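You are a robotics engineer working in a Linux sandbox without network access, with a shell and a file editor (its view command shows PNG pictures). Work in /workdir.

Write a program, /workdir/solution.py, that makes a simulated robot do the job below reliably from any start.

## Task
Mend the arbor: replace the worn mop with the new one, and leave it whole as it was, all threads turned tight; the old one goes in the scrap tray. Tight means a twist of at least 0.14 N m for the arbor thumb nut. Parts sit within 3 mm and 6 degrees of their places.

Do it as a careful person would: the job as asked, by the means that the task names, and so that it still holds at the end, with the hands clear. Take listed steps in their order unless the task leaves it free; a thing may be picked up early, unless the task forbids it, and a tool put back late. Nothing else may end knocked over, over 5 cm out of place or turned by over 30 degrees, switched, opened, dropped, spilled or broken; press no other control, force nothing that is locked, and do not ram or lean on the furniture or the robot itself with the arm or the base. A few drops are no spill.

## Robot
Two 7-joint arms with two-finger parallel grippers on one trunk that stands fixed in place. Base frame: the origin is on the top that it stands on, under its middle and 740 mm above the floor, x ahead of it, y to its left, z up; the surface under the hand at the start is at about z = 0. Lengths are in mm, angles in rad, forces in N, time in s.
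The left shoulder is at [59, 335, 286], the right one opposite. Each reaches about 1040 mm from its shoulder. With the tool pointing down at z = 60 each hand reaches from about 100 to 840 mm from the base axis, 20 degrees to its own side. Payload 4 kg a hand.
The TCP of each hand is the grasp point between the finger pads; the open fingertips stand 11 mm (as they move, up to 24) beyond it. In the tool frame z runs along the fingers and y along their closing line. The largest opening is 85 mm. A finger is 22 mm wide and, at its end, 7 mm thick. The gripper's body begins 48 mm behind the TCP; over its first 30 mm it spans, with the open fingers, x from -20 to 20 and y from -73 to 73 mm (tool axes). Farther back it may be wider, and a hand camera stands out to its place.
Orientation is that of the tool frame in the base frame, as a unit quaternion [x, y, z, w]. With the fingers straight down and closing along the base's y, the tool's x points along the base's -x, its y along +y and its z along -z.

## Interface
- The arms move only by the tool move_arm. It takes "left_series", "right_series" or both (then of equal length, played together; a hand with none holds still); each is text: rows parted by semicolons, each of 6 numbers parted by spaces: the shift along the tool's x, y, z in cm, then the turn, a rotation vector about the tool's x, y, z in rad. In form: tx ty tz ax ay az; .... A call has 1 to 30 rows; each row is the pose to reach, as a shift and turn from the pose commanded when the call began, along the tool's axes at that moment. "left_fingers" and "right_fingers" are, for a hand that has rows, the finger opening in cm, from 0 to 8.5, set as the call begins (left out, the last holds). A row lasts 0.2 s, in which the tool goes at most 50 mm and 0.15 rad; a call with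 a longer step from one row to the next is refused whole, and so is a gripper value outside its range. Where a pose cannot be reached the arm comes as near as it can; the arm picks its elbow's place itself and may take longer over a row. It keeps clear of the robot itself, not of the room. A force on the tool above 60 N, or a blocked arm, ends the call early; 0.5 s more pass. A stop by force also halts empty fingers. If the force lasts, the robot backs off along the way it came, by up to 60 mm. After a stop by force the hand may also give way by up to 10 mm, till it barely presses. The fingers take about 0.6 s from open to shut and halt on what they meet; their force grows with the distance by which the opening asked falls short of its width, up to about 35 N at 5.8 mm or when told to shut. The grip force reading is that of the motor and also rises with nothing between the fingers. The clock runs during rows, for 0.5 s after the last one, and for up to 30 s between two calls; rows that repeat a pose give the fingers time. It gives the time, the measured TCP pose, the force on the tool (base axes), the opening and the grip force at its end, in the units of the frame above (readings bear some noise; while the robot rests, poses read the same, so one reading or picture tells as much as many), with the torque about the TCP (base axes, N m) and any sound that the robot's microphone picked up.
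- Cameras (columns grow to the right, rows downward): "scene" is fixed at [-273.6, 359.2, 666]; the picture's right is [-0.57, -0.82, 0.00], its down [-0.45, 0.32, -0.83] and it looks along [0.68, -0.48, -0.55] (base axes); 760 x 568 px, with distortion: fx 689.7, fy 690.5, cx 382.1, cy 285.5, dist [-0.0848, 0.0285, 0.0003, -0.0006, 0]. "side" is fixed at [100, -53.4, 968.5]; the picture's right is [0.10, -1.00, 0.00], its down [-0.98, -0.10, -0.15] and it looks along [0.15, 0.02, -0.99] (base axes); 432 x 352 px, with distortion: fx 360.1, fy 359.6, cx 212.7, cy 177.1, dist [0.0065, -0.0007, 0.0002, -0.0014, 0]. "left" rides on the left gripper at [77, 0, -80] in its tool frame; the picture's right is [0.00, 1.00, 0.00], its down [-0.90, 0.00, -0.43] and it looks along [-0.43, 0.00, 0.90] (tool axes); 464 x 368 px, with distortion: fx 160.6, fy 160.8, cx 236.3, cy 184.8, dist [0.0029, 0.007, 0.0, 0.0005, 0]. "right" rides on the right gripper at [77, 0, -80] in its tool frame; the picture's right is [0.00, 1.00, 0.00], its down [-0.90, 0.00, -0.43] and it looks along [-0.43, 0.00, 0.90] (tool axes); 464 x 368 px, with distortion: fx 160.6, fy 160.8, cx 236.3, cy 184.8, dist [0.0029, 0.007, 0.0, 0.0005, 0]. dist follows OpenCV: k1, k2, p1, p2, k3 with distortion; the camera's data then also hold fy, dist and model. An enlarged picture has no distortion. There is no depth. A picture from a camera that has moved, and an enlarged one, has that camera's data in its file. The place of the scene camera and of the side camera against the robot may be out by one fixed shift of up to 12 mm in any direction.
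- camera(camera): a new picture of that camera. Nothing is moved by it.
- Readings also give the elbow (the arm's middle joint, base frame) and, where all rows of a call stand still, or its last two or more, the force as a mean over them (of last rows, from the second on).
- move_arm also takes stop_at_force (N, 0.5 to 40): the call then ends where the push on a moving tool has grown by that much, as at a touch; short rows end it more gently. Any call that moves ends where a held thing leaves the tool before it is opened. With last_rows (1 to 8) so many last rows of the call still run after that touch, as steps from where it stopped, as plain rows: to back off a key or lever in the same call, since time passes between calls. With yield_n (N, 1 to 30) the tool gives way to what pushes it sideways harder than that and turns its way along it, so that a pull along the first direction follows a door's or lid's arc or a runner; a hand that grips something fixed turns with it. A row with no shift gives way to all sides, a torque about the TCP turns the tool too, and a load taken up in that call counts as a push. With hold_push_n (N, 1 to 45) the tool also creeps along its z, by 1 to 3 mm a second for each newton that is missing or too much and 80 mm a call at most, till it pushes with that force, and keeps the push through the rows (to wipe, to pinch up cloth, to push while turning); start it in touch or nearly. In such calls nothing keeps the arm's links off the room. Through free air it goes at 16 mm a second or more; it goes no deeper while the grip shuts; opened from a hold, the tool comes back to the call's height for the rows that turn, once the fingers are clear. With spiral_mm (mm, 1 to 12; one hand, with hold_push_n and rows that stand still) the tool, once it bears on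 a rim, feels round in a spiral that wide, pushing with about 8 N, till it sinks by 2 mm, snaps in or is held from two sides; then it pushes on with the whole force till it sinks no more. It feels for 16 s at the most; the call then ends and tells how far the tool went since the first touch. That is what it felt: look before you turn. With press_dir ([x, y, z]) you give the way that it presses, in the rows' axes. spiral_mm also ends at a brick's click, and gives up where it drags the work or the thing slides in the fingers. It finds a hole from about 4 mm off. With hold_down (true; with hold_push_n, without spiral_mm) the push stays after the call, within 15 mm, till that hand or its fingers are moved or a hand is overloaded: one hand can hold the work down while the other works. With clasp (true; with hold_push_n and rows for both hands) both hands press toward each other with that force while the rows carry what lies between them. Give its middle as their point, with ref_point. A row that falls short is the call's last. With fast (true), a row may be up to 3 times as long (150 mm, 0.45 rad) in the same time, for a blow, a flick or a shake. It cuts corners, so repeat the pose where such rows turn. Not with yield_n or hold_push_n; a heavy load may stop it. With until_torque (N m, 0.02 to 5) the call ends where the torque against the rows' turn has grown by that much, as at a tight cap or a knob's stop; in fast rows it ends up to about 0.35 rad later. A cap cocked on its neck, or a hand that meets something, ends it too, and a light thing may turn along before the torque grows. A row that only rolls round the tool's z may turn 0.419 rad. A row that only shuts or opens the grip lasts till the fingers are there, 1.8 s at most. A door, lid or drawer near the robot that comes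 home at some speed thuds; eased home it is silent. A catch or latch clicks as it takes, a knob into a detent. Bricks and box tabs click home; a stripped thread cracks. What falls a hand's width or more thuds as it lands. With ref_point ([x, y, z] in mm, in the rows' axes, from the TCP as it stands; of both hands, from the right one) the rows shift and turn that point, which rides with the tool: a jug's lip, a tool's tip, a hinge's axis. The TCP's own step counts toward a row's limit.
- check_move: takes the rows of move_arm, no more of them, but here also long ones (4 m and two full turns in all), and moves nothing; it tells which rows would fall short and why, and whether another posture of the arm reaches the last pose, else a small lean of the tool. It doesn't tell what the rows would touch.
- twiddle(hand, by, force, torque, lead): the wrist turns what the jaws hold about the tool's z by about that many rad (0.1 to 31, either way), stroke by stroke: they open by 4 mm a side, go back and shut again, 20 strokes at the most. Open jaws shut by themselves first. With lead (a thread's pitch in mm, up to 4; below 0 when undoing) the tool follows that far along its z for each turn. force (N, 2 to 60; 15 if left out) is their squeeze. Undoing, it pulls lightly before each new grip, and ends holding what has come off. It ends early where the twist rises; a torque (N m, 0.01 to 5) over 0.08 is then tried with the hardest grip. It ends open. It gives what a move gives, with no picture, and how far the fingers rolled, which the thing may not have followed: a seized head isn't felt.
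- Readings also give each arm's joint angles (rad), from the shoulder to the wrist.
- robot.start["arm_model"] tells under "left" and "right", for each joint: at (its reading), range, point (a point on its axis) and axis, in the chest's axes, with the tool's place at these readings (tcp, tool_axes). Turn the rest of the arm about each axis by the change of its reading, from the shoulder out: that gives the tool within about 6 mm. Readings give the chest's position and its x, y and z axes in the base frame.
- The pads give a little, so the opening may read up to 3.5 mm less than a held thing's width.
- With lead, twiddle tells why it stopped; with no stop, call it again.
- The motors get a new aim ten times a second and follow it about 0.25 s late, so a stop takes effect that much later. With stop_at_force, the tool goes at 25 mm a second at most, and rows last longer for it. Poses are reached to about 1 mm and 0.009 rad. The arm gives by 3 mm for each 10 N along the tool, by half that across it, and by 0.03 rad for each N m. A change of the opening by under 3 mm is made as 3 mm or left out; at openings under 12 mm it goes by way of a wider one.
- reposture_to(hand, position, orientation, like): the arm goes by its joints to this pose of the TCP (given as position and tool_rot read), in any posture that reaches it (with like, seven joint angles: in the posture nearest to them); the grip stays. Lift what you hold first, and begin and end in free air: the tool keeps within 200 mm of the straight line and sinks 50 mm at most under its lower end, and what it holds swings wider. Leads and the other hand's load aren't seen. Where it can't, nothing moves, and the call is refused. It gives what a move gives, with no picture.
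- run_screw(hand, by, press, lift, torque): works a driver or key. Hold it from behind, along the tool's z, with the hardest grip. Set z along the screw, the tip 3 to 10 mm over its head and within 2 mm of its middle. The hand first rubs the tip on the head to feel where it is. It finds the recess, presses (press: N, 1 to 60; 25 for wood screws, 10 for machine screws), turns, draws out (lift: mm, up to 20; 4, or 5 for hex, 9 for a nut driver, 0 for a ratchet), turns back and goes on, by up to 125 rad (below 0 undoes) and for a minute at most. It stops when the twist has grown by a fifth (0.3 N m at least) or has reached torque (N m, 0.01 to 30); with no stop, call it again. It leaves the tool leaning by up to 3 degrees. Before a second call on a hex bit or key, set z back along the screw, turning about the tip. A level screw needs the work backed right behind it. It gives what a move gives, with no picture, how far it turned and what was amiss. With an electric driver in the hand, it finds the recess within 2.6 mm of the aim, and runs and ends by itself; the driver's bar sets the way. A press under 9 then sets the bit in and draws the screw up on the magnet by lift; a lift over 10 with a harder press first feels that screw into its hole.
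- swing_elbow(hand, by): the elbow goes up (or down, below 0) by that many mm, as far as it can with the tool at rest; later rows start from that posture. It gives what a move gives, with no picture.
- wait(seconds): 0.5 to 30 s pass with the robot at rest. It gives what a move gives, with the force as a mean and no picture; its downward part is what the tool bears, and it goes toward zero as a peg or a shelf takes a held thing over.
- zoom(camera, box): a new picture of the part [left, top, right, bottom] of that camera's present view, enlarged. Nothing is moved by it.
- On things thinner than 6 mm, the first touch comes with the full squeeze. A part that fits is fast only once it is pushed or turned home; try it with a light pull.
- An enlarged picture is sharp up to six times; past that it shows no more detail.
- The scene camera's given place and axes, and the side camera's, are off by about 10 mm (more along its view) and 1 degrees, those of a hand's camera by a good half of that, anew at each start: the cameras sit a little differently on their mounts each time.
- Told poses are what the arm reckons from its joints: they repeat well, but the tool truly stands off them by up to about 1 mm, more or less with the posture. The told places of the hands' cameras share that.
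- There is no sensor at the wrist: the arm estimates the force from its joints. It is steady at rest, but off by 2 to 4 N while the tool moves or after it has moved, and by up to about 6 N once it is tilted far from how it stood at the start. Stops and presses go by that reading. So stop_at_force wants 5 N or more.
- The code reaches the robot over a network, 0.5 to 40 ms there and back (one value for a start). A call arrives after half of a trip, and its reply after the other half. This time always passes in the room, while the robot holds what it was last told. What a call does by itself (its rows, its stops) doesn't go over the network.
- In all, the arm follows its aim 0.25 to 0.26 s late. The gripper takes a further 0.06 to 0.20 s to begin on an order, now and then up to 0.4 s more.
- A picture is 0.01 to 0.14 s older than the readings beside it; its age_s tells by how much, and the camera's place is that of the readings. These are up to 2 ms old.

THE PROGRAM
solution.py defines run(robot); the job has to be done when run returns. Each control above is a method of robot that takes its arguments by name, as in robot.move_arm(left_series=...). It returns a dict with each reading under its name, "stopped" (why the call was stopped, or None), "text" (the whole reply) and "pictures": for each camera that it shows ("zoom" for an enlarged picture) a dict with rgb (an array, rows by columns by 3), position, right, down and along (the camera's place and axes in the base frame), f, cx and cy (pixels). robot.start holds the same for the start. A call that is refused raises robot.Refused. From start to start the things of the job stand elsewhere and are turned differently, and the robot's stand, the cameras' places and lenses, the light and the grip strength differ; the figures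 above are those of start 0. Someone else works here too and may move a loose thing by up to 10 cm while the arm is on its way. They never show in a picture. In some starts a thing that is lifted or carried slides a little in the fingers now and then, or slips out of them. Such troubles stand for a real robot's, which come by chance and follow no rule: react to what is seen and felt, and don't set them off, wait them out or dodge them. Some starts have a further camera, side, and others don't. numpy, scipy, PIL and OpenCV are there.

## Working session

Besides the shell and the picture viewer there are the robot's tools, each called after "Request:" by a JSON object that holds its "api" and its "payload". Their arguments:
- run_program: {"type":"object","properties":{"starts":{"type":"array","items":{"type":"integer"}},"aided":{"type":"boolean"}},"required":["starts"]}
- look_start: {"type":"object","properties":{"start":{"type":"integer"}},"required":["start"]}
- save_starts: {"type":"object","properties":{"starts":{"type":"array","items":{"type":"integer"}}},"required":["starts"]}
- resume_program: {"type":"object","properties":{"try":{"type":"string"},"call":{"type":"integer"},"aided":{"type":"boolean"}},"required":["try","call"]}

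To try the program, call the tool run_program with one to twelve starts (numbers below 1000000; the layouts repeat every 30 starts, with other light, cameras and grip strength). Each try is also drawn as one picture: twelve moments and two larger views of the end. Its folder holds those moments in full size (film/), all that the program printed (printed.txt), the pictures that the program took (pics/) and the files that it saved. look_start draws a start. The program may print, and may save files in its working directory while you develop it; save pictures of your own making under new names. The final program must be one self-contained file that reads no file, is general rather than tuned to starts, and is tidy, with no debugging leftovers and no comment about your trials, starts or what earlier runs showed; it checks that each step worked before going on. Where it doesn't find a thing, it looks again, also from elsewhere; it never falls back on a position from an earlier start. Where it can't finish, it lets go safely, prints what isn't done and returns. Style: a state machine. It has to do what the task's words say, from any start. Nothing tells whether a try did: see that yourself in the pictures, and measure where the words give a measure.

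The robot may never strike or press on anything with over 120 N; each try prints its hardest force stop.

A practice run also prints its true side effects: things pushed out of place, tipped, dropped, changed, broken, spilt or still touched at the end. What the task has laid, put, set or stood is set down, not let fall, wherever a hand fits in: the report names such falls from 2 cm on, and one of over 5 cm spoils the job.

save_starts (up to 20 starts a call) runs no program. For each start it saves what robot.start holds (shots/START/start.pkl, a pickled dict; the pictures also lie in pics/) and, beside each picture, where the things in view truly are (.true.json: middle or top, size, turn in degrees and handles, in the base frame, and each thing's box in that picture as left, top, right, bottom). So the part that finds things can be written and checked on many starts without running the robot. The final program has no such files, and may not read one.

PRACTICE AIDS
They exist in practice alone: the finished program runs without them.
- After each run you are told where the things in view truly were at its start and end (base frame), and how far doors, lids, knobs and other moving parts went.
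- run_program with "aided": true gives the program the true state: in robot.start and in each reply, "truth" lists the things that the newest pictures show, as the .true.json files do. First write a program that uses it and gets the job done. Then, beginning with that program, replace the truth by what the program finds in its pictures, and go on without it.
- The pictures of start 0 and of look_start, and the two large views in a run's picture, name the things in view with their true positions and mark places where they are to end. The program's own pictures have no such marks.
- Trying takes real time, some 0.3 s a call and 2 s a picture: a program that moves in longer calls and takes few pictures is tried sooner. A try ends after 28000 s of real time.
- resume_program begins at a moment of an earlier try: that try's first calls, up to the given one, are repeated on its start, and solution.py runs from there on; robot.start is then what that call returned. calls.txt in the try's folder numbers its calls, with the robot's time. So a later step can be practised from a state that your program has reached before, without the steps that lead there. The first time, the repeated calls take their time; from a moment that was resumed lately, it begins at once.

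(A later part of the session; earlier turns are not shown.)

Request:
{"api": "run_program", "payload": {"starts": [412,413,414,415,416,417,418,419,420,421,422,423], "aided": false}}

```text
start 412: the program ran to its end; ended at 602 s after 341 calls; force stops 0; side effects: none; picture: runs/039_start412/film.png
truly, at the start (base frame, mm): polishing arbor middle [246.0, 17.0, 70.0], turned -107.0 degrees; felt wheel middle [246.0, 17.0, 72.0], turned -107.0 degrees; new mop middle [393.0, 242.0, 7.0], turned -179.0 degrees; arbor flange middle [246.0, 17.0, 108.0], turned -107.0 degrees; arbor collar middle [246.0, 17.0, 120.0], turned -107.0 degrees; arbor thumb nut middle [246.0, 17.0, 136.0], turned -107.0 degrees; worn mop middle [246.0, 17.0, 97.0], turned -107.0 degrees; scrap top [318.0, -151.0, 4.0], turned -109.0 degrees; arbor leaflet middle [615.0, -1.0, 133.0], turned -88.0 degrees; mop peg board middle [268.0, 264.0, 10.0], turned -70.0 degrees; scrap tray middle [318.0, -151.0, 14.0], turned -109.0 degrees
truly, at the end (base frame, mm): polishing arbor middle [246.0, 17.0, 70.0], turned -107.0 degrees; felt wheel middle [246.0, 17.0, 72.0], turned -107.0 degrees; new mop middle [246.0, 17.0, 97.0], turned -142.0 degrees; arbor flange middle [246.0, 18.0, 108.0], turned -106.0 degrees; arbor collar middle [246.0, 17.0, 120.0], turned -107.0 degrees; arbor thumb nut middle [246.0, 17.0, 136.0], turned 5.0 degrees; worn mop middle [319.0, -151.0, 11.0], turned -143.0 degrees; scrap top [318.0, -151.0, 4.0], turned -109.0 degrees; duster middle [318.0, 549.0, 23.0], its own corners [[354.0, 573.0, 1.0], [297.0, 632.0, 1.0], [340.0, 638.0, 28.0], [269.0, 469.0, 1.0]], 18% lying open; scrap tray middle [318.0, -151.0, 14.0], turned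 -109.0 degrees; arbor leaflet middle [615.0, -1.0, 133.0], turned -88.0 degrees; mop peg board middle [268.0, 264.0, 10.0], turned -70.0 degrees
The arbor is mended and the worn mop lies in the scrap tray.

start 413: the program ran to its end; ended at 812 s after 497 calls; force stops 0; side effects: none; picture: runs/039_start413/film.png
truly, at the start (base frame, mm): polishing arbor middle [263.0, 10.0, 70.0], turned -110.0 degrees; felt wheel middle [263.0, 10.0, 72.0], turned -110.0 degrees; new mop middle [410.0, 220.0, 7.0], turned 54.0 degrees; arbor flange middle [263.0, 10.0, 108.0], turned -110.0 degrees; arbor collar middle [263.0, 10.0, 120.0], turned -110.0 degrees; arbor thumb nut middle [263.0, 10.0, 136.0], turned -110.0 degrees; worn mop middle [263.0, 10.0, 97.0], turned -110.0 degrees; scrap top [313.0, -178.0, 4.0], turned -71.0 degrees; scrap tray middle [313.0, -178.0, 14.0], turned -71.0 degrees; arbor leaflet middle [605.0, 38.0, 133.0], turned -87.0 degrees; mop peg board middle [235.0, 292.0, 10.0], turned -80.0 degrees
truly, at the end (base frame, mm): polishing arbor middle [263.0, 10.0, 70.0], turned -110.0 degrees; felt wheel middle [263.0, 10.0, 72.0], turned -110.0 degrees; new mop middle [262.0, 10.0, 97.0], turned 39.0 degrees; arbor flange middle [263.0, 10.0, 108.0], turned -109.0 degrees; arbor collar middle [263.0, 10.0, 120.0], turned -110.0 degrees; arbor thumb nut middle [263.0, 10.0, 136.0], turned 9.0 degrees; worn mop middle [313.0, -178.0, 11.0], turned -144.0 degrees; scrap top [313.0, -178.0, 4.0], turned -71.0 degrees; duster middle [318.0, 549.0, 23.0], its own corners [[354.0, 573.0, 1.0], [297.0, 632.0, 1.0], [340.0, 638.0, 28.0], [269.0, 469.0, 1.0]], 18% lying open; scrap tray middle [313.0, -178.0, 14.0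], turned -71.0 degrees; arbor leaflet middle [605.0, 38.0, 133.0], turned -87.0 degrees; mop peg board middle [235.0, 292.0, 10.0], turned -80.0 degrees
new mop: laid down to stand it upright
thumb nut: it still turns
thumb nut: it still turns
thumb nut: it still turns
thumb nut: it still turns
thumb nut: it still turns
thumb nut: it still turns
thumb nut: it still turns
Not done: the thumb nut has not been turned tight.

start 414: the program ran to its end; ended at 622 s after 335 calls; force stops 0; side effects: none; picture: runs/039_start414/film.png
truly, at the start (base frame, mm): polishing arbor middle [171.0, 115.0, 70.0], turned -63.0 degrees; felt wheel middle [171.0, 115.0, 72.0], turned -63.0 degrees; new mop middle [247.0, 331.0, 17.0], turned 117.0 degrees; arbor flange middle [171.0, 115.0, 108.0], turned -63.0 degrees; arbor collar middle [171.0, 115.0, 120.0], turned -63.0 degrees; arbor thumb nut middle [171.0, 115.0, 136.0], turned -63.0 degrees; worn mop middle [171.0, 115.0, 97.0], turned -63.0 degrees; scrap top [262.0, -76.0, 4.0], turned -89.0 degrees; arbor leaflet middle [570.0, 69.0, 133.0], turned -89.0 degrees; scrap tray middle [262.0, -76.0, 14.0], turned -89.0 degrees; duster middle [268.0, 650.0, 23.0], its own corners [[304.0, 673.0, 1.0], [247.0, 732.0, 1.0], [290.0, 738.0, 28.0], [219.0, 569.0, 1.0]], 18% lying open; mop peg board middle [240.0, 360.0, 10.0], turned -90.0 degrees; copper wire spool middle [625.0, 725.0, 24.0], turned 90.0 degrees
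truly, at the end (base frame, mm): polishing arbor middle [171.0, 115.0, 70.0], turned -63.0 degrees; felt wheel middle [171.0, 115.0, 72.0], turned -63.0 degrees; new mop middle [171.0, 115.0, 97.0], turned 168.0 degrees; arbor flange middle [171.0, 115.0, 108.0], turned -63.0 degrees; arbor collar middle [171.0, 114.0, 120.0], turned -62.0 degrees; arbor thumb nut middle [171.0, 115.0, 136.0], turned 48.0 degrees; worn mop middle [262.0, -76.0, 11.0], turned -107.0 degrees; scrap top [262.0, -76.0, 4.0], turned -89.0 degrees; duster middle [268.0, 650.0, 23.0], its own corners [[304.0, 673.0, 1.0], [247.0, 732.0, 1.0], [290.0, 738.0, 28.0], [219.0, 569.0, 1.0]], 18% lying open; scrap tray middle [262.0, -76.0, 14.0], turned -89.0 degrees; arbor leaflet middle [570.0, 69.0, 133.0], turned -89.0 degrees; mop peg board middle [240.0, 360.0, 10.0], turned -90.0 degrees
The arbor is mended and the worn mop lies in the scrap tray.

start 415: the program ran to its end; ended at 653 s after 370 calls; force stops 0; side effects: none; picture: runs/039_start415/film.png
truly, at the start (base frame, mm): polishing arbor middle [240.0, -4.0, 70.0], turned -87.0 degrees; felt wheel middle [240.0, -4.0, 72.0], turned -87.0 degrees; new mop middle [372.0, 199.0, 14.0], turned -178.0 degrees; arbor flange middle [240.0, -4.0, 108.0], turned -87.0 degrees; arbor collar middle [240.0, -4.0, 120.0], turned -87.0 degrees; arbor thumb nut middle [240.0, -4.0, 136.0], turned -87.0 degrees; worn mop middle [240.0, -4.0, 97.0], turned -87.0 degrees; scrap top [310.0, -150.0, 4.0], turned -90.0 degrees; arbor leaflet middle [600.0, 110.0, 133.0], turned -90.0 degrees; mop peg board middle [283.0, 283.0, 10.0], turned -90.0 degrees; scrap tray middle [310.0, -150.0, 14.0], turned -90.0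 degrees
truly, at the end (base frame, mm): polishing arbor middle [240.0, -4.0, 70.0], turned -87.0 degrees; felt wheel middle [240.0, -4.0, 72.0], turned -87.0 degrees; new mop middle [240.0, -4.0, 97.0], turned -142.0 degrees; arbor flange middle [240.0, -4.0, 108.0], turned -88.0 degrees; arbor collar middle [240.0, -4.0, 120.0], turned -149.0 degrees; arbor thumb nut middle [240.0, -4.0, 136.0], turned 23.0 degrees; worn mop middle [309.0, -150.0, 11.0], turned -123.0 degrees; scrap top [310.0, -150.0, 4.0], turned -90.0 degrees; duster middle [318.0, 550.0, 23.0], its own corners [[354.0, 573.0, 1.0], [297.0, 632.0, 1.0], [340.0, 638.0, 28.0], [269.0, 469.0, 1.0]], 18% lying open; scrap tray middle [310.0, -150.0, 14.0], turned -90.0 degrees; arbor leaflet middle [600.0, 110.0, 133.0], turned -90.0 degrees; mop peg board middle [283.0, 283.0, 10.0], turned -90.0 degrees
new mop: it leaned when it was gripped
collar: not where it was
The arbor is mended and the worn mop lies in the scrap tray.

start 416: the program ran to its end; ended at 637 s after 375 calls; force stops 0; side effects: none; picture: runs/039_start416/film.png
truly, at the start (base frame, mm): polishing arbor middle [330.0, -33.0, 70.0], turned -105.0 degrees; felt wheel middle [330.0, -33.0, 72.0], turned -105.0 degrees; new mop middle [331.0, 187.0, 14.0], turned 89.0 degrees; arbor flange middle [330.0, -33.0, 108.0], turned -105.0 degrees; arbor collar middle [330.0, -33.0, 120.0], turned -105.0 degrees; arbor thumb nut middle [330.0, -33.0, 136.0], turned -105.0 degrees; worn mop middle [330.0, -33.0, 97.0], turned -105.0 degrees; scrap top [260.0, -197.0, 4.0], turned -98.0 degrees; arbor leaflet middle [574.0, 11.0, 133.0], turned -90.0 degrees; scrap tray middle [260.0, -197.0, 14.0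], turned -98.0 degrees; mop peg board middle [240.0, 210.0, 10.0], turned -90.0 degrees
truly, at the end (base frame, mm): polishing arbor middle [330.0, -33.0, 70.0], turned -105.0 degrees; felt wheel middle [330.0, -33.0, 72.0], turned -105.0 degrees; new mop middle [329.0, -33.0, 97.0], turned 100.0 degrees; arbor flange middle [330.0, -33.0, 108.0], turned -105.0 degrees; arbor collar middle [329.0, -33.0, 120.0], turned -99.0 degrees; arbor thumb nut middle [330.0, -33.0, 136.0], turned 8.0 degrees; worn mop middle [261.0, -197.0, 11.0], turned -130.0 degrees; scrap top [260.0, -197.0, 4.0], turned -98.0 degrees; duster middle [268.0, 500.0, 23.0], its own corners [[304.0, 523.0, 1.0], [247.0, 582.0, 1.0], [290.0, 588.0, 28.0], [219.0, 419.0, 1.0]], 18% lying open; arbor leaflet middle [574.0, 11.0, 133.0], turned -90.0 degrees; mop peg board middle [240.0, 210.0, 10.0], turned -90.0 degrees; scrap tray middle [260.0, -197.0, 14.0], turned -98.0 degrees
thumb nut: it slipped out
new mop: it leaned when it was gripped
The arbor is mended and the worn mop lies in the scrap tray.

start 417: the program ran to its end; ended at 640 s after 363 calls; force stops 0; side effects: none; picture: runs/039_start417/film.png
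truly, at the start (base frame, mm): polishing arbor middle [269.0, -83.0, 70.0], turned -49.0 degrees; felt wheel middle [269.0, -83.0, 72.0], turned -49.0 degrees; new mop middle [347.0, 141.0, 17.0], turned 42.0 degrees; arbor flange middle [269.0, -83.0, 108.0], turned -49.0 degrees; arbor collar middle [269.0, -83.0, 120.0], turned -49.0 degrees; arbor thumb nut middle [269.0, -83.0, 136.0], turned -49.0 degrees; worn mop middle [269.0, -83.0, 97.0], turned -49.0 degrees; scrap top [313.0, -259.0, 4.0], turned -88.0 degrees; arbor leaflet middle [600.0, -69.0, 133.0], turned -90.0 degrees; scrap tray middle [313.0, -259.0, 14.0], turned -88.0 degrees
truly, at the end (base frame, mm): polishing arbor middle [269.0, -83.0, 70.0], turned -49.0 degrees; felt wheel middle [269.0, -83.0, 72.0], turned -49.0 degrees; new mop middle [269.0, -83.0, 97.0], turned 68.0 degrees; arbor flange middle [269.0, -83.0, 108.0], turned -49.0 degrees; arbor collar middle [269.0, -83.0, 120.0], turned -45.0 degrees; arbor thumb nut middle [269.0, -83.0, 136.0], turned 46.0 degrees; worn mop middle [314.0, -259.0, 11.0], turned -83.0 degrees; scrap top [313.0, -259.0, 4.0], turned -88.0 degrees; mop peg board middle [270.0, 181.0, 10.0], turned -88.0 degrees; duster middle [318.0, 450.0, 23.0], its own corners [[354.0, 473.0, 1.0], [297.0, 532.0, 1.0], [340.0, 538.0, 28.0], [269.0, 369.0, 1.0]], 18% lying open; arbor leaflet middle [600.0, -69.0, 133.0], turned -90.0 degrees; scrap tray middle [313.0, -259.0, 14.0], turned -88.0 degrees
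thumb nut: not where it was
The arbor is mended and the worn mop lies in the scrap tray.

start 418: the program ran to its end; ended at 671 s after 411 calls; force stops 0; side effects: none; picture: runs/039_start418/film.png
truly, at the start (base frame, mm): polishing arbor middle [327.0, 9.0, 70.0], turned -116.0 degrees; felt wheel middle [327.0, 9.0, 72.0], turned -116.0 degrees; new mop middle [405.0, 210.0, 7.0], turned -122.0 degrees; arbor flange middle [327.0, 9.0, 108.0], turned -116.0 degrees; arbor collar middle [327.0, 9.0, 120.0], turned -116.0 degrees; arbor thumb nut middle [327.0, 9.0, 136.0], turned -116.0 degrees; worn mop middle [327.0, 9.0, 97.0], turned -116.0 degrees; scrap top [315.0, -169.0, 4.0], turned -90.0 degrees; arbor leaflet middle [577.0, -46.0, 133.0], turned -88.0 degrees; scrap tray middle [315.0, -169.0, 14.0], turned -90.0 degrees; mop peg board middle [270.0, 270.0, 10.0], turned -77.0 degrees
truly, at the end (base frame, mm): polishing arbor middle [327.0, 9.0, 70.0], turned -117.0 degrees; felt wheel middle [327.0, 9.0, 72.0], turned -116.0 degrees; new mop middle [327.0, 9.0, 97.0], turned -95.0 degrees; arbor flange middle [327.0, 9.0, 108.0], turned -116.0 degrees; arbor collar middle [327.0, 9.0, 120.0], turned -117.0 degrees; arbor thumb nut middle [327.0, 9.0, 136.0], turned 1.0 degrees; worn mop middle [316.0, -168.0, 11.0], turned -143.0 degrees; scrap top [315.0, -169.0, 4.0], turned -90.0 degrees; duster middle [318.0, 550.0, 23.0], its own corners [[354.0, 573.0, 1.0], [297.0, 632.0, 1.0], [340.0, 638.0, 28.0], [269.0, 469.0, 1.0]], 18% lying open; scrap tray middle [315.0, -169.0, 14.0], turned -90.0 degrees; arbor leaflet middle [577.0, -46.0, 133.0], turned -88.0 degrees; mop peg board middle [270.0, 270.0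, 10.0], turned -77.0 degrees
thumb nut: it still turns
thumb nut: it still turns
thumb nut: it still turns
thumb nut: it still turns
The arbor is mended and the worn mop lies in the scrap tray.

start 419: the program ran to its end; ended at 577 s after 333 calls; force stops 0; side effects: none; picture: runs/039_start419/film.png
truly, at the start (base frame, mm): polishing arbor middle [371.0, 31.0, 70.0], turned -117.0 degrees; felt wheel middle [371.0, 31.0, 72.0], turned -117.0 degrees; new mop middle [350.0, 210.0, 17.0], turned 44.0 degrees; arbor flange middle [371.0, 31.0, 108.0], turned -117.0 degrees; arbor collar middle [371.0, 31.0, 120.0], turned -117.0 degrees; arbor thumb nut middle [371.0, 31.0, 136.0], turned -117.0 degrees; worn mop middle [371.0, 31.0, 97.0], turned -117.0 degrees; scrap top [314.0, -189.0, 4.0], turned -89.0 degrees; mop peg board middle [274.0, 268.0, 10.0], turned -85.0 degrees; scrap tray middle [314.0, -189.0, 14.0], turned -89.0 degrees; arbor leaflet middle [603.0, -37.0, 133.0], turned -89.0 degrees
truly, at the end (base frame, mm): polishing arbor middle [371.0, 31.0, 70.0], turned -117.0 degrees; felt wheel middle [372.0, 31.0, 72.0], turned -117.0 degrees; new mop middle [371.0, 31.0, 97.0], turned 69.0 degrees; arbor flange middle [371.0, 31.0, 108.0], turned -117.0 degrees; arbor collar middle [371.0, 30.0, 120.0], turned -116.0 degrees; arbor thumb nut middle [371.0, 31.0, 136.0], turned -2.0 degrees; worn mop middle [315.0, -189.0, 11.0], turned -141.0 degrees; scrap top [314.0, -189.0, 4.0], turned -89.0 degrees; duster middle [318.0, 549.0, 23.0], its own corners [[354.0, 573.0, 1.0], [297.0, 632.0, 1.0], [340.0, 638.0, 28.0], [269.0, 469.0, 1.0]], 18% lying open; scrap tray middle [314.0, -189.0, 14.0], turned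 -89.0 degrees; arbor leaflet middle [603.0, -37.0, 133.0], turned -89.0 degrees; mop peg board middle [274.0, 268.0, 10.0], turned -85.0 degrees
The arbor is mended and the worn mop lies in the scrap tray.

start 420: the program ran to its end; ended at 691 s after 397 calls; force stops 0; side effects: none; picture: runs/039_start420/film.png
truly, at the start (base frame, mm): polishing arbor middle [203.0, 10.0, 70.0], turned -67.0 degrees; felt wheel middle [203.0, 10.0, 72.0], turned -67.0 degrees; new mop middle [380.0, 181.0, 13.0], turned 161.0 degrees; arbor flange middle [203.0, 10.0, 108.0], turned -67.0 degrees; arbor collar middle [203.0, 10.0, 120.0], turned -67.0 degrees; arbor thumb nut middle [203.0, 10.0, 136.0], turned -67.0 degrees; worn mop middle [203.0, 10.0, 97.0], turned -67.0 degrees; scrap top [319.0, -165.0, 4.0], turned -95.0 degrees; scrap tray middle [319.0, -165.0, 14.0], turned -95.0 degrees; arbor leaflet middle [589.0, 73.0, 133.0], turned -82.0 degrees; mop peg board middle [283.0, 264.0, 10.0], turned -88.0 degrees; duster middle [318.0, 550.0, 23.0], its own corners [[354.0, 573.0, 1.0], [297.0, 632.0, 1.0], [340.0, 638.0, 28.0], [269.0, 469.0, 1.0]], 18% lying open
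truly, at the end (base frame, mm): polishing arbor middle [203.0, 10.0, 70.0], turned -67.0 degrees; felt wheel middle [203.0, 10.0, 72.0], turned -67.0 degrees; new mop middle [203.0, 10.0, 97.0], turned -158.0 degrees; arbor flange middle [203.0, 10.0, 108.0], turned 123.0 degrees; arbor collar middle [203.0, 10.0, 120.0], turned -96.0 degrees; arbor thumb nut middle [203.0, 10.0, 136.0], turned 47.0 degrees; worn mop middle [319.0, -165.0, 11.0], turned -106.0 degrees; scrap top [319.0, -165.0, 4.0], turned -95.0 degrees; duster middle [318.0, 550.0, 23.0], its own corners [[354.0, 573.0, 1.0], [297.0, 632.0, 1.0], [340.0, 638.0, 28.0], [269.0, 469.0, 1.0]], 18% lying open; scrap tray middle [319.0, -165.0, 14.0], turned -95.0 degrees; arbor leaflet middle [589.0, 73.0, 133.0], turned -82.0 degrees; mop peg board middle [283.0, 264.0, 10.0], turned -88.0 degrees
new mop: it leaned when it was gripped
flange: it slipped out
collar: not where it was
The arbor is mended and the worn mop lies in the scrap tray.

start 421: the program ran to its end; ended at 598 s after 355 calls; force stops 0; side effects: none; picture: runs/039_start421/film.png
truly, at the start (base frame, mm): polishing arbor middle [329.0, 33.0, 70.0], turned -110.0 degrees; felt wheel middle [329.0, 33.0, 72.0], turned -110.0 degrees; new mop middle [348.0, 184.0, 7.0], turned 29.0 degrees; arbor flange middle [329.0, 33.0, 108.0], turned -110.0 degrees; arbor collar middle [329.0, 33.0, 120.0], turned -110.0 degrees; arbor thumb nut middle [329.0, 33.0, 136.0], turned -110.0 degrees; worn mop middle [329.0, 33.0, 97.0], turned -110.0 degrees; scrap top [264.0, -138.0, 4.0], turned -103.0 degrees; arbor leaflet middle [546.0, -17.0, 133.0], turned -96.0 degrees; scrap tray middle [264.0, -138.0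, 14.0], turned -103.0 degrees; mop peg board middle [235.0, 274.0, 10.0], turned -86.0 degrees
truly, at the end (base frame, mm): polishing arbor middle [329.0, 33.0, 70.0], turned -110.0 degrees; felt wheel middle [329.0, 33.0, 72.0], turned -110.0 degrees; new mop middle [329.0, 33.0, 97.0], turned 52.0 degrees; arbor flange middle [329.0, 33.0, 108.0], turned -107.0 degrees; arbor collar middle [328.0, 33.0, 120.0], turned -127.0 degrees; arbor thumb nut middle [329.0, 33.0, 136.0], turned 5.0 degrees; worn mop middle [265.0, -138.0, 11.0], turned -138.0 degrees; scrap top [264.0, -138.0, 4.0], turned -103.0 degrees; duster middle [268.0, 549.0, 23.0], its own corners [[304.0, 573.0, 1.0], [247.0, 632.0, 1.0], [290.0, 638.0, 28.0], [219.0, 469.0, 1.0]], 18% lying open; arbor leaflet middle [546.0, -17.0, 133.0], turned -96.0 degrees; scrap tray middle [264.0, -138.0, 14.0], turned -103.0 degrees; mop peg board middle [235.0, 274.0, 10.0], turned -86.0 degrees
collar: it slipped out
The arbor is mended and the worn mop lies in the scrap tray.

start 422: the program ran to its end; ended at 648 s after 352 calls; force stops 0; side effects: none; picture: runs/039_start422/film.png
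truly, at the start (base frame, mm): polishing arbor middle [199.0, -67.0, 70.0], turned -73.0 degrees; felt wheel middle [199.0, -67.0, 72.0], turned -73.0 degrees; new mop middle [349.0, 147.0, 16.0], turned 134.0 degrees; arbor flange middle [199.0, -67.0, 108.0], turned -73.0 degrees; arbor collar middle [199.0, -67.0, 120.0], turned -73.0 degrees; arbor thumb nut middle [199.0, -67.0, 136.0], turned -73.0 degrees; worn mop middle [199.0, -67.0, 97.0], turned -73.0 degrees; scrap top [316.0, -221.0, 4.0], turned -89.0 degrees; arbor leaflet middle [598.0, -41.0, 133.0], turned -86.0 degrees; mop peg board middle [266.0, 163.0, 10.0], turned -89.0 degrees; stamping block middle [650.0, -570.0, 15.0], turned -82.0 degrees; scrap tray middle [316.0, -221.0, 14.0], turned -89.0 degrees; duster middle [318.0, 450.0, 23.0], its own corners [[354.0, 473.0, 1.0], [297.0, 532.0, 1.0], [340.0, 538.0, 28.0], [269.0, 369.0, 1.0]], 18% lying open
truly, at the end (base frame, mm): polishing arbor middle [199.0, -67.0, 70.0], turned -73.0 degrees; felt wheel middle [199.0, -67.0, 72.0], turned -72.0 degrees; new mop middle [199.0, -67.0, 97.0], turned 173.0 degrees; arbor flange middle [199.0, -67.0, 108.0], turned -71.0 degrees; arbor collar middle [199.0, -67.0, 120.0], turned -69.0 degrees; arbor thumb nut middle [199.0, -67.0, 136.0], turned 41.0 degrees; worn mop middle [318.0, -220.0, 11.0], turned -111.0 degrees; scrap top [316.0, -221.0, 4.0], turned -89.0 degrees; mop peg board middle [266.0, 163.0, 10.0], turned -89.0 degrees; duster middle [318.0, 450.0, 23.0], its own corners [[354.0, 473.0, 1.0], [297.0, 532.0, 1.0], [340.0, 538.0, 28.0], [269.0, 369.0, 1.0]], 18% lying open; arbor leaflet middle [598.0, -41.0, 133.0], turned -86.0 degrees; scrap tray middle [316.0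, -221.0, 14.0], turned -89.0 degrees
new mop: it leaned when it was gripped
The arbor is mended and the worn mop lies in the scrap tray.

start 423: the program ran to its end; ended at 611 s after 331 calls; force stops 0; side effects: none; picture: runs/039_start423/film.png
truly, at the start (base frame, mm): polishing arbor middle [178.0, 76.0, 70.0], turned -104.0 degrees; felt wheel middle [178.0, 76.0, 72.0], turned -104.0 degrees; new mop middle [248.0, 250.0, 17.0], turned 50.0 degrees; arbor flange middle [178.0, 76.0, 108.0], turned -104.0 degrees; arbor collar middle [178.0, 76.0, 120.0], turned -104.0 degrees; arbor thumb nut middle [178.0, 76.0, 136.0], turned -104.0 degrees; worn mop middle [178.0, 76.0, 97.0], turned -104.0 degrees; scrap top [261.0, -92.0, 4.0], turned -82.0 degrees; arbor leaflet middle [533.0, 51.0, 133.0], turned -88.0 degrees; scrap tray middle [261.0, -92.0, 14.0], turned -82.0 degrees; duster middle [268.0, 600.0, 23.0], its own corners [[304.0, 623.0, 1.0], [247.0, 682.0, 1.0], [290.0, 688.0, 28.0], [219.0, 519.0, 1.0]], 18% lying open; mop peg board middle [240.0, 310.0, 10.0], turned -90.0 degrees; copper wire spool middle [625.0, 675.0, 24.0], turned 90.0 degrees
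truly, at the end (base frame, mm): polishing arbor middle [178.0, 76.0, 70.0], turned -104.0 degrees; felt wheel middle [178.0, 76.0, 72.0], turned -104.0 degrees; new mop middle [178.0, 76.0, 97.0], turned 97.0 degrees; arbor flange middle [178.0, 76.0, 108.0], turned -114.0 degrees; arbor collar middle [178.0, 77.0, 120.0], turned -110.0 degrees; arbor thumb nut middle [178.0, 76.0, 136.0], turned 4.0 degrees; worn mop middle [262.0, -92.0, 11.0], turned -153.0 degrees; scrap top [261.0, -92.0, 4.0], turned -82.0 degrees; duster middle [268.0, 600.0, 23.0], its own corners [[304.0, 623.0, 1.0], [247.0, 682.0, 1.0], [290.0, 688.0, 28.0], [219.0, 519.0, 1.0]], 18% lying open; arbor leaflet middle [533.0, 51.0, 133.0], turned -88.0 degrees; scrap tray middle [261.0, -92.0, 14.0], turned -82.0 degrees; mop peg board middle [240.0, 310.0, 10.0], turned -90.0 degrees
The arbor is mended and the worn mop lies in the scrap tray.
```

```bash
cd /workdir && ls runs/039_start413 && cat tr.py && tail -n 130 runs/039_start413/calls.txt | cut -c1-200 | head -20; python tr.py 039_start413 385 470 full | cut -c1-200
```

```text
calls.txt
film
film.png
pics
printed.txt
solution.py
"""python tr.py RUN FROM TO : compact trace"""
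import sys,re
a,b=int(sys.argv[2]),int(sys.argv[3]); n=0
for l in open(f'runs/{sys.argv[1]}/trace.txt'):
    m=re.match(r'  #(\d+)',l) or re.search(r'after (\d+)$',l)
    if m: n=int(m[1])
    if a<=n<=b and 'picture' not in l:
        l=re.sub(r't[\d.]+ (move|roll) ','',l.rstrip()); l=l.replace("'stop_at_force': ",'sf').replace("'right_fingers': ",'f').replace('stopped in row','row').replace(' (right hand)','')
        l=re.sub(r'the force on the tool changed by as much as was asked;[^\[]*','force ',l); l=re.sub(r' Mz \S+| j7 \S+ E \[[^]]*\] j3 \S+','',l) if len(sys.argv)<5 else l
        print(l.strip()[:230])
368 663.8 s move_arm
369 664.8 s move_arm
370 665.5 s move_arm
371 666.4 s move_arm
372 667.4 s move_arm
373 668.8 s move_arm
374 671.4 s move_arm
375 673.1 s move_arm
376 674.0 s move_arm
377 675.0 s move_arm
378 675.7 s move_arm
379 676.6 s move_arm
380 677.6 s move_arm
381 679.0 s move_arm
382 680.9 s move_arm
383 682.7 s move_arm
384 683.6 s move_arm
385 684.5 s move_arm
386 685.3 s move_arm
387 690.6 s move_armTraceback (most recent call last):
  File "/workdir/tr.py", line 4, in <module>
    for l in open(f'runs/{sys.argv[1]}/trace.txt'):
             ~~~~^^^^^^^^^^^^^^^^^^^^^^^^^^^^^^^^^
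FileNotFoundError: [Errno 2] No such file or directory: 'runs/039_start413/trace.txt'
```

View /workdir/runs/039_start413/film.png

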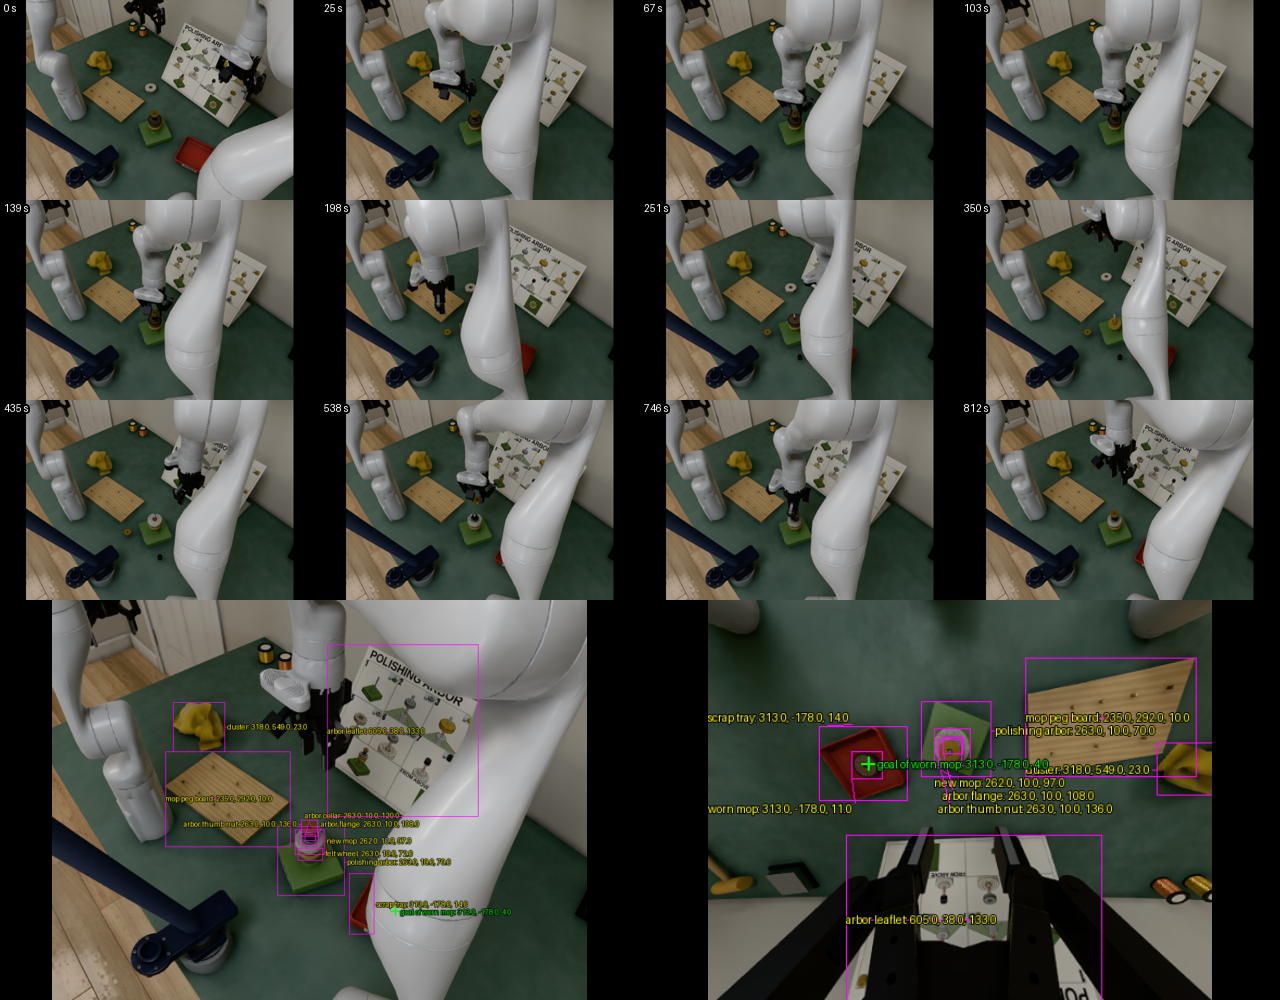

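```bash
cd /workdir && ls; cat build.py; cat src/00_head.py; grep -n "class Arm" -A150 solution.py
```

```text
build.py
chk.py
dbg.py
ds.py
e1.py
e2.py
e3.py
e4.py
ed.py
explib.py
final_v1.py
gather.py
hook_drop.py
hook_flip.py
hook_near.py
mont.py
mounts.pkl
off.py
pics
rs.py
runs
shots
showlog.py
sl.py
solution.py
src
src_before_fingers
start0
summ.py
t1.py
t10.py
t11.py
t12.py
t13.py
t14.py
t15.py
t16.py
t17.py
t18.py
t19.py
t2.py
t20.py
t21.py
t22.py
t23.py
t24.py
t25.py
t26.py
t27.py
t28.py
t29.py
t3.py
t30.py
t31.py
t32.py
t33.py
t34.py
t35.py
t36.py
t37.py
t38.py
t4.py
t5.py
t6.py
t7.py
t8.py
t9.py
tr.py
"""python build.py [final | RUNDIR CALL [hookfile]]"""
import sys,glob,re,pickle,base64
src=''.join(open(f).read() for f in sorted(glob.glob('src/*.py')))
a=sys.argv[1:]
if a[:1]==['final']:
    src=''.join(l for l in src.splitlines(True) if not re.match(r'\s*note\(',l) and not l.rstrip().endswith('# note'))
else:
    src+=open('dbg.py').read()
    if len(a)>=2:
        S=pickle.load(open(f'runs/{a[0]}/snaps.pkl','rb')); n=int(a[1])
        src+=f'\n_RESUME = ({n}, {base64.b64encode(S[n])!r})\n'
    if len(a) in(1,3): src+=open(a[-1]).read()
open('solution.py','w').write(src); compile(src,'solution.py','exec'); print(len(src.splitlines()),'lines')
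"""Replace the worn mop of a polishing arbor.

The right arm unscrews the thumb nut, sets nut, collar and flange aside, lays the worn mop in
the scrap tray, builds the stack up again on the new mop and turns the nut tight. Everything
is found with that arm's hand camera, which is first calibrated on the nut.
"""
import math
from collections import Counter, namedtuple
from enum import Enum, auto

import cv2
import numpy as np
from scipy.optimize import least_squares
from scipy.spatial.transform import Rotation


394:class Arm:
395-    """The right arm. Rows count from the commanded pose, so that pose is tracked as `aim`."""
396-
397-    def __init__(self, robot):
398-        self.robot = robot
399-        self.lens = robot.start["pictures"]["right"]
400-        self.mount = np.zeros(6)
401-        self.gains = np.ones(3)                     # for red, green and blue
402-        self.yaw = 0.0
403-        self.load = None                            # the width of what is being carried
404-        self.read(robot.start)
405-        self.adopt_measured()
406-
407-    def read(self, reply):
408-        self.position = np.array(reply["right_position"], float)
409-        self.axes = Rotation.from_quat(reply["right_tool_rot"]).as_matrix()
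410-        self.force = np.array(reply["right_wrist_force"], float)
411-        self.twist = reply["right_moment"][2]
412-        self.gap = reply["right_finger_gap"]
413-        self.stopped = reply["stopped"]
414-
415-    def set_aim(self, position, yaw, normal):
416-        self.aim, self.yaw, self.normal = np.array(position, float), yaw, unit(normal)
417-        self.aim_axes = tool_axes(self.yaw, self.normal)
418-
419-    def adopt_measured(self):
420-        normal = -self.axes[:, 2]
421-        self.set_aim(self.position, self.yaw - turn_between(tool_axes(self.yaw, normal), self.axes)[2], normal)
422-
423-    def call(self, rows, opening=None, **options):
424-        if opening is not None:
425-            options["right_fingers"] = round(opening / 10, 2)
426-            self.load = None
427-        self.read(self.robot.move_arm(right_series=series(rows), **options))
428-        if self.load and (self.gap < self.load - 6 or "left the tool" in (self.stopped or "")):
429-            self.load = None
430-            self.adopt_measured()
431-            raise Dropped
432-
433-    def move(self, position, yaw=None, normal=None, step=45.0, rest=0, **options):
434-        """Go to a pose along a straight line. False if the tool did not get there.
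435-
436-        With `rest` it then stands still for so many rows, and has to be in free air.
437-        """
438-        start = np.r_[self.aim, self.yaw, self.normal]
439-        way = np.r_[position, self.yaw if yaw is None else yaw,
440-                    self.normal if normal is None else normal] - start
441-        passed = [tool_axes(pose[3], unit(pose[4:])) for pose in np.linspace(start, start + way, 17)]
442-        turn = 16 * max(np.linalg.norm(turn_between(*pair)) for pair in zip(passed, passed[1:]))
443-        count = max(1, math.ceil(np.linalg.norm(way[:3]) / step), math.ceil(turn / 0.135))
444-        poses = [start + way * min(1.0, (i + 1) / count) for i in range(count + rest)]
445-        for batch in np.array_split(poses, math.ceil(len(poses) / (21 if turn > 2.8 else 30))):
446-            self.call([np.r_[self.aim_axes.T @ (pose[:3] - self.aim) / 10,
447-                             turn_between(self.aim_axes, tool_axes(pose[3], unit(pose[4:])))]
448-                       for pose in batch], **options)
449-            end = batch[-1]
450-            if self.stopped:
451-                end = start + way * ((self.position - start[:3]) @ way[:3]) / max(way[:3] @ way[:3], 1e-6)
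452-            self.set_aim(end[:3], end[3], end[4:])
453-            if self.stopped:
454-                if "row's line" not in self.stopped:
455-                    self.adopt_measured()
456-                return False
457-        return self.follow_measured() if rest else True
458-
459-    def follow_measured(self):
460-        """Keep the tracked aim from drifting, without taking over the scatter of one landing."""
461-        miss, twist = self.position - self.aim, turn_between(self.aim_axes, self.axes)
462-        if np.linalg.norm(miss) > 3 or np.linalg.norm(twist) > 0.03:
463-            self.adopt_measured()
464-            return False
465-        self.aim = self.aim + 0.3 * miss
466-        self.aim_axes = self.aim_axes @ rotation(0.25 * twist)
467-        return True
468-
469-    def roll(self, angle, step=ROLL_STEP, rest=0, **options):
470-        """Turn about the tool's z, counter-clockwise from above, by less than a full turn."""
471-        count = max(1, math.ceil(abs(angle) / step))
472-        turns = angle * np.minimum(1, np.arange(1, count + rest + 1) / count)
473-        done = 0.0
474-        for batch in np.array_split(turns, math.ceil(len(turns) / 30)):
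475-            self.call([[0, 0, 0, 0, 0, done - turn] for turn in batch], **options)
476-            turned = batch[-1] - done
477-            if self.stopped:
478-                halfway = self.aim_axes @ rotation([0, 0, -turned / 2])
479-                turned = turned / 2 - turn_between(halfway, self.axes)[2]
480-            self.yaw += turned
481-            self.aim_axes = self.aim_axes @ rotation([0, 0, -turned])
482-            done += turned
483-            if self.stopped:
484-                return False
485-        return True
486-
487-    def grip(self, opening):
488-        self.call([np.zeros(6)], opening=opening)
489-
490-    def feel_in(self):
491-        """Feel round for the pin that the held part bears on, and push the part down over it."""
492-        self.call([np.zeros(6)] * 2, hold_push_n=8, spiral_mm=4)
493-        self.adopt_measured()
494-
495-    def unfold(self):
496-        """Go to the overview pose in the plain posture, from which the whole table is in reach."""
497-        self.move(at(self.aim, max(self.aim[2], 230)))
498-        self.move(OVERVIEW + [0, -60, 20], normal=UP, rest=1)
499-        heading = bearing(OVERVIEW)
500-        try:
501-            self.read(self.robot.reposture_to(
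502-                hand="right", position=OVERVIEW.tolist(), orientation=[0.0, 1.0, 0.0, 0.0],
503-                like=[heading, 0.35, 0.0, 1.45, 0.0, 1.35, math.pi - heading]))
504-            self.set_aim(OVERVIEW, 0.0, UP)
505-        except self.robot.Refused:
506-            pass
507-        self.move(OVERVIEW, 0.0, UP, rest=1)
508-
509-    def zoom(self, box):
510-        picture = self.robot.zoom(camera="right", box=[int(round(side)) for side in box])["pictures"]["zoom"]
511-        return View(dict(picture, rgb=picture["rgb"] * self.gains), self.position, self.mount)
512-
513-    def balance_white(self):
514-        """Take the cast of light and camera out of later pictures, going by the bare table."""
515-        table = np.median(self.zoom(TableMap.TILES[0]).rgb, (0, 1)) + 1
516-        gains = TABLE_TINT * table[1] / table
517-        if np.abs(np.log(gains)).max() < 0.4:
518-            self.gains = gains
519-
520-    def look(self, points, radius):
521-        """An enlarged picture of all that lies within `radius` of the points."""
522-        place, axes = camera_pose(self.position, self.axes, self.mount)
523-        local = (np.atleast_2d(points) - place) @ axes.T
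524-        depth = np.maximum(local[:, 2:], 20.0)
525-        pixels = [self.lens["cx"], self.lens["cy"]] + self.lens["f"] * local[:, :2] / depth
526-        margin = self.lens["f"] * radius * np.linalg.norm(local, axis=1, keepdims=True) / depth ** 2
527-        low, high = (pixels - margin).min(0), (pixels + margin).max(0)
528-        frame = np.array(self.lens["rgb"].shape[1::-1])
529-        half = frame / 2 * np.clip(np.max((high - low) / frame), 1 / 6, 1)
530-        middle = np.clip((low + high) / 2, half, frame - half)
531-        return self.zoom([*(middle - half), *(middle + half)])
532-
533-
534-def park_left_hand(robot):
535-    """Draw the idle hand back from the work and out to its own side, elbow and all."""
536-    shoulder = SHOULDER * [1, -1]
537-    start = np.array(robot.start["left_position"])
538-    axes = Rotation.from_quat(robot.start["left_tool_rot"]).as_matrix()
539-    corners = [start, [345, start[1], 290], [320, 580, 290], [200, 640, 290]]
540-    places = np.vstack([np.linspace(a, b, count + 1)[1:] for a, b, count in zip(corners, corners[1:], (6, 17, 6))])
541-    reply = robot.move_arm(left_series=series(
542-        np.r_[axes.T @ (place - start) / 10, axes.T @ UP * (bearing(place, shoulder) - bearing(start, shoulder))]
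543-        for place in places))
544-    try:
```

```bash
cd /workdir && grep -n "def regrip_nut" -B3 -A75 solution.py; grep -n "^class Job" -A75 solution.py; grep -n "def yaw_range" -A14 solution.py; sed -n 340,500p runs/039_start413/calls.txt | awk '{printf "%s:%s ", $1,$2}'
```

```text
1122-        arm.move(start)
1123-        return False
1124-
1125:    def regrip_nut(self, yaw):
1126-        arm = self.arm
1127-        arm.grip(NUT.opening)
1128-        arm.roll(yaw - arm.yaw, rest=1)
1129-        arm.follow_measured()
1130-        arm.move(at(self.arbor, self.underside(NUT) + NUT.grip), rest=1)
1131-        arm.grip(0)
1132-        return self.grips_part()
1133-
1134-    def unscrew(self):
1135-        arm = self.arm
1136-        first, last = yaw_range(self.arbor)
1137-        for _ in range(12):
1138-            if not self.regrip_nut(first):
1139-                break
1140-            arm.roll(last - first)
1141-            self.nut_rise = min(THREAD_LENGTH, self.nut_rise + PITCH * (arm.yaw - first) / math.tau)
1142-            if self.nut_comes_free():
1143-                self.nut_rise = THREAD_LENGTH
1144-                return State.LIFT
1145-        self.let_go()
1146-        return self.retry(State.LOCATE, "it does not come off")
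1147-
1148-    def let_go(self):
1149-        self.arm.grip(self.part.opening)
1150-        self.arm.move(self.arm.aim + 40 * self.arm.normal, step=10)
1151-
1152-    def slide_to(self, z, step, force):
1153-        """Slide the held part along the spindle; where it binds, ease it to each side in turn."""
1154-        arm, middle = self.arm, self.arm.aim
1155-        for side in ((0.7, 0), (-0.7, 0), (0, 0.7), (0, -0.7), (0, 0)):
1156-            if arm.move(at(arm.aim, z), step=step, stop_at_force=force) and abs(arm.position[2] - z) < 2:
1157-                return True
1158-            arm.move(at(middle[:2] + side, arm.position[2]))
1159-        return False
1160-
1161-    def lift(self):
1162-        arm, part = self.arm, self.part
1163-        arm.load = arm.gap
1164-        if part in self.stack:
1165-            self.stack.pop()
1166-            if not self.slide_to(SPINDLE_TIP + part.grip + 8, 4, 12):
1167-                self.stack.append(part)
1168-                arm.move(at(arm.aim, self.underside(part) + part.grip), step=2, stop_at_force=7)
1169-                self.let_go()
1170-                return self.retry(State.LOCATE, "it binds on the spindle")
1171-        else:
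1172-            del self.lying[part]
1173-            arm.move(arm.aim + 25 * arm.normal, step=8)
1174-        self.rise(step=25)
1175-        return State.PLAN
1176-
1177-    # ------------------------------------------------------------ states: putting it down or on
1178-
1179-    def free_spots(self, room_wanted):
1180-        """Places on the bare table, and for each a cost that is lowest where it is roomy and handy."""
1181-        spots, room = self.table.free_spots()
1182-        for part, fit in self.lying.items():
1183-            room = np.minimum(room, distance(spots, fit.top) - part.radius)
1184-        away = distance(spots, self.arbor)
1185-        shortfalls = (room_wanted - room, 115 - away, spots[:, 0] - 420, 190 - distance(spots, [0, 0]),
1186-                      3 * (255 - distance(spots, SHOULDER)))
1187-        return np.c_[spots, np.zeros(len(spots))], 0.05 * away + np.maximum(0, shortfalls).sum(0)
1188-
1189-    def find_tray(self):
1190-        """The middle of the tray's floor, from a fresh look close by."""
1191-        tray = self.table.tray()
1192-        for pose in (None, *SURVEY_POSES):
1193-            if pose is not None:
1194-                self.table = self.map_from(pose)
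1195-                tray = self.table.tray()
1196-            if tray is not None:
1197-                tray = self.map_from(at(tray + [45, 0, 0], TRAVEL)).tray()
1198-            if tray is not None:
1199-                return at(tray, TRAY_FLOOR)
1200-        return None
796:class Job:
797-    """What is known of the work, and one method for each state; each returns the next state."""
798-
799-    def __init__(self, robot):
800-        self.robot = robot
801-        self.arm = Arm(robot)
802-        self.state = State.START
803-        self.table = None                           # the latest survey
804-        self.arbor = None                           # x, y of the spindle
805-        self.base_posts = None
806-        self.stack = list(OLD_STACK)                # what is on it, from below
807-        self.lying = {}                             # loose parts, as last seen
808-        self.part = NUT                             # the one being worked on
809-        self.hold = None                            # how it sits in the fingers, in the tool frame
810-        self.taken_square = True                    # false if it was leaning when it was gripped
811-        self.shunned = []                           # yaws at which it could not be gripped
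812-        self.pegs = []
813-        self.nut_rise = 0.0                         # of the nut over its seat
814-        self.calibrated = self.scrapped = self.tight = False
815-        self.setbacks = Counter()
816-
817-    def run(self):
818-        while self.state is not State.DONE:
819-            try:
820-                self.state = getattr(self, self.state.name.lower())()
821-            except Dropped:
822-                self.state = State.LOST
823-            except (self.robot.Refused, ValueError, cv2.error) as error:
824-                print(f"{self.state.name} cannot go on: {error}")
825-                self.state = State.REPORT if self.state is State.GIVE_UP else State.GIVE_UP
826-
827-    @property
828-    def holding(self):
829-        return self.arm.load is not None
830-
831-    def retry(self, state, trouble):
832-        print(f"{self.part.name}: {trouble}")
833-        self.setbacks[self.state, self.part] += 1
834-        return state if self.setbacks[self.state, self.part] <= SETBACKS else State.GIVE_UP
835-
836-    # ------------------------------------------------------------ moving
837-
838-    def rise(self, **options):
839-        if self.arm.aim[2] < TRAVEL - 1:
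840-            self.arm.move(aloft(self.arm.aim, self.arm.normal), **options)
841-
842-    def travel(self, place, yaw, normal=UP, opening=None):
843-        """Go up, across and down to a pose in free air. False if something was in the way."""
844-        arm, above = self.arm, aloft(place, normal)
845-        if distance(place, arm.aim) > 12 or abs(yaw - arm.yaw) > 0.2:
846-            self.rise()
847-            if not arm.move(above, yaw, normal, rest=1, opening=opening) and not arm.stopped:
848-                arm.unfold()
849-                arm.move(above, yaw, normal, rest=1)
850-        if place[2] < arm.aim[2] - 20 and not arm.move(place, yaw, normal, step=5, opening=opening, stop_at_force=12):
851-            self.rise()
852-            return False
853-        return arm.move(place, yaw, normal, rest=1, opening=opening)
854-
855-    def arbor_yaw(self):
856-        return yaw_range(self.arbor)[1]
857-
858-    def spindle(self):
859-        """With what is on it; this and the things below are posts, each (x, y, radius, height)."""
860-        return [(*self.arbor, 4, SPINDLE_TIP)] + [(*self.arbor, part.radius, self.underside(part) + part.height)
861-                                                  for part in self.stack]
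862-
863-    def things_for_hand(self):
864-        things = ROBOT_FEET + self.spindle() + [BACK_OF_BENCH, (*self.arbor, 70, BASE_HEIGHT)]
865-        things += [(x + 45, y, 30, 265) for x, y, _ in self.table.leaflet_foot()]
866-        tray = self.table.tray()
867-        return things if tray is None else things + [(*tray[:2], 80, TRAY_RIM)]
868-
869-    def things_for_fingers(self):
870-        things = self.pegs + self.spindle() + [(*post, 8, BASE_HEIGHT) for post in self.arbor + self.base_posts]
871-        return things + [(*post, 3, TRAY_RIM) for post in self.table.tray_posts()] + self.other_loose_parts()
385:def yaw_range(point):
386-    """The yaws that the wrist can take over a point."""
387-    return bearing(point) - math.radians(350), bearing(point) - math.radians(25)
388-
389-
390-class Dropped(Exception):
391-    """What the fingers carried is no longer between them."""
392-
393-
394-class Arm:
395-    """The right arm. Rows count from the commanded pose, so that pose is tracked as `aim`."""
396-
397-    def __init__(self, robot):
398-        self.robot = robot
399-        self.lens = robot.start["pictures"]["right"]
340:596.8 341:597.7 342:599.4 343:606.2 344:607.9 345:614.3 346:615.2 347:616.3 348:622.5 349:623.4 350:629.7 351:630.7 352:631.8 353:638.7 354:640.4 355:646.7 356:647.6 357:649.2 358:652.0 359:653.7 360:654.8 361:655.8 362:656.5 363:657.4 364:658.4 365:660.0 366:661.2 367:662.9 368:663.8 369:664.8 370:665.5 371:666.4 372:667.4 373:668.8 374:671.4 375:673.1 376:674.0 377:675.0 378:675.7 379:676.6 380:677.6 381:679.0 382:680.9 383:682.7 384:683.6 385:684.5 386:685.3 387:690.6 388:691.5 389:692.7 390:693.5 391:695.3 392:696.2 393:697.1 394:697.9 395:698.8 396:699.7 397:701.2 398:702.1 399:703.8 400:704.7 401:705.7 402:706.4 403:707.7 404:708.7 405:710.3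 406:711.1 407:712.9 408:713.8 409:714.7 410:715.5 411:716.4 412:717.3 413:719.0 414:719.9 415:721.6 416:722.8 417:723.7 418:724.4 419:725.8 420:726.7 421:728.1 422:730.6 423:731.6 424:732.5 425:733.5 426:734.9 427:735.8 428:737.5 429:738.5 430:739.4 431:740.1 432:741.1 433:742.0 434:743.6 435:744.7 436:746.4 437:747.4 438:748.3 439:749.0 440:751.4 441:752.3 442:753.4 443:754.2 444:756.0 445:756.9 446:757.8 447:758.6 448:759.5 449:760.4 450:762.1 451:762.9 452:764.7 453:765.6 454:766.5 455:767.3 456:768.6 457:769.5 458:770.5 459:771.2 460:773.0 461:773.9 462:774.8 463:775.6 464:776.5 465:777.4 466:778.9 467:779.7 468:781.5 469:782.4 470:783.3 471:784.1 472:785.2 473:786.1 474:787.6 475:788.4 476:790.1 477:791.1 478:792.0 479:792.8 480:793.7 481:794.6 482:795.7 483:796.6 484:798.3 485:799.5 486:800.4 487:801.1 488:802.2 489:803.2 490:804.3 491:805.1 492:806.9 493:807.8 494:808.7 495:809.5 496:811.0 497:811.9 
```

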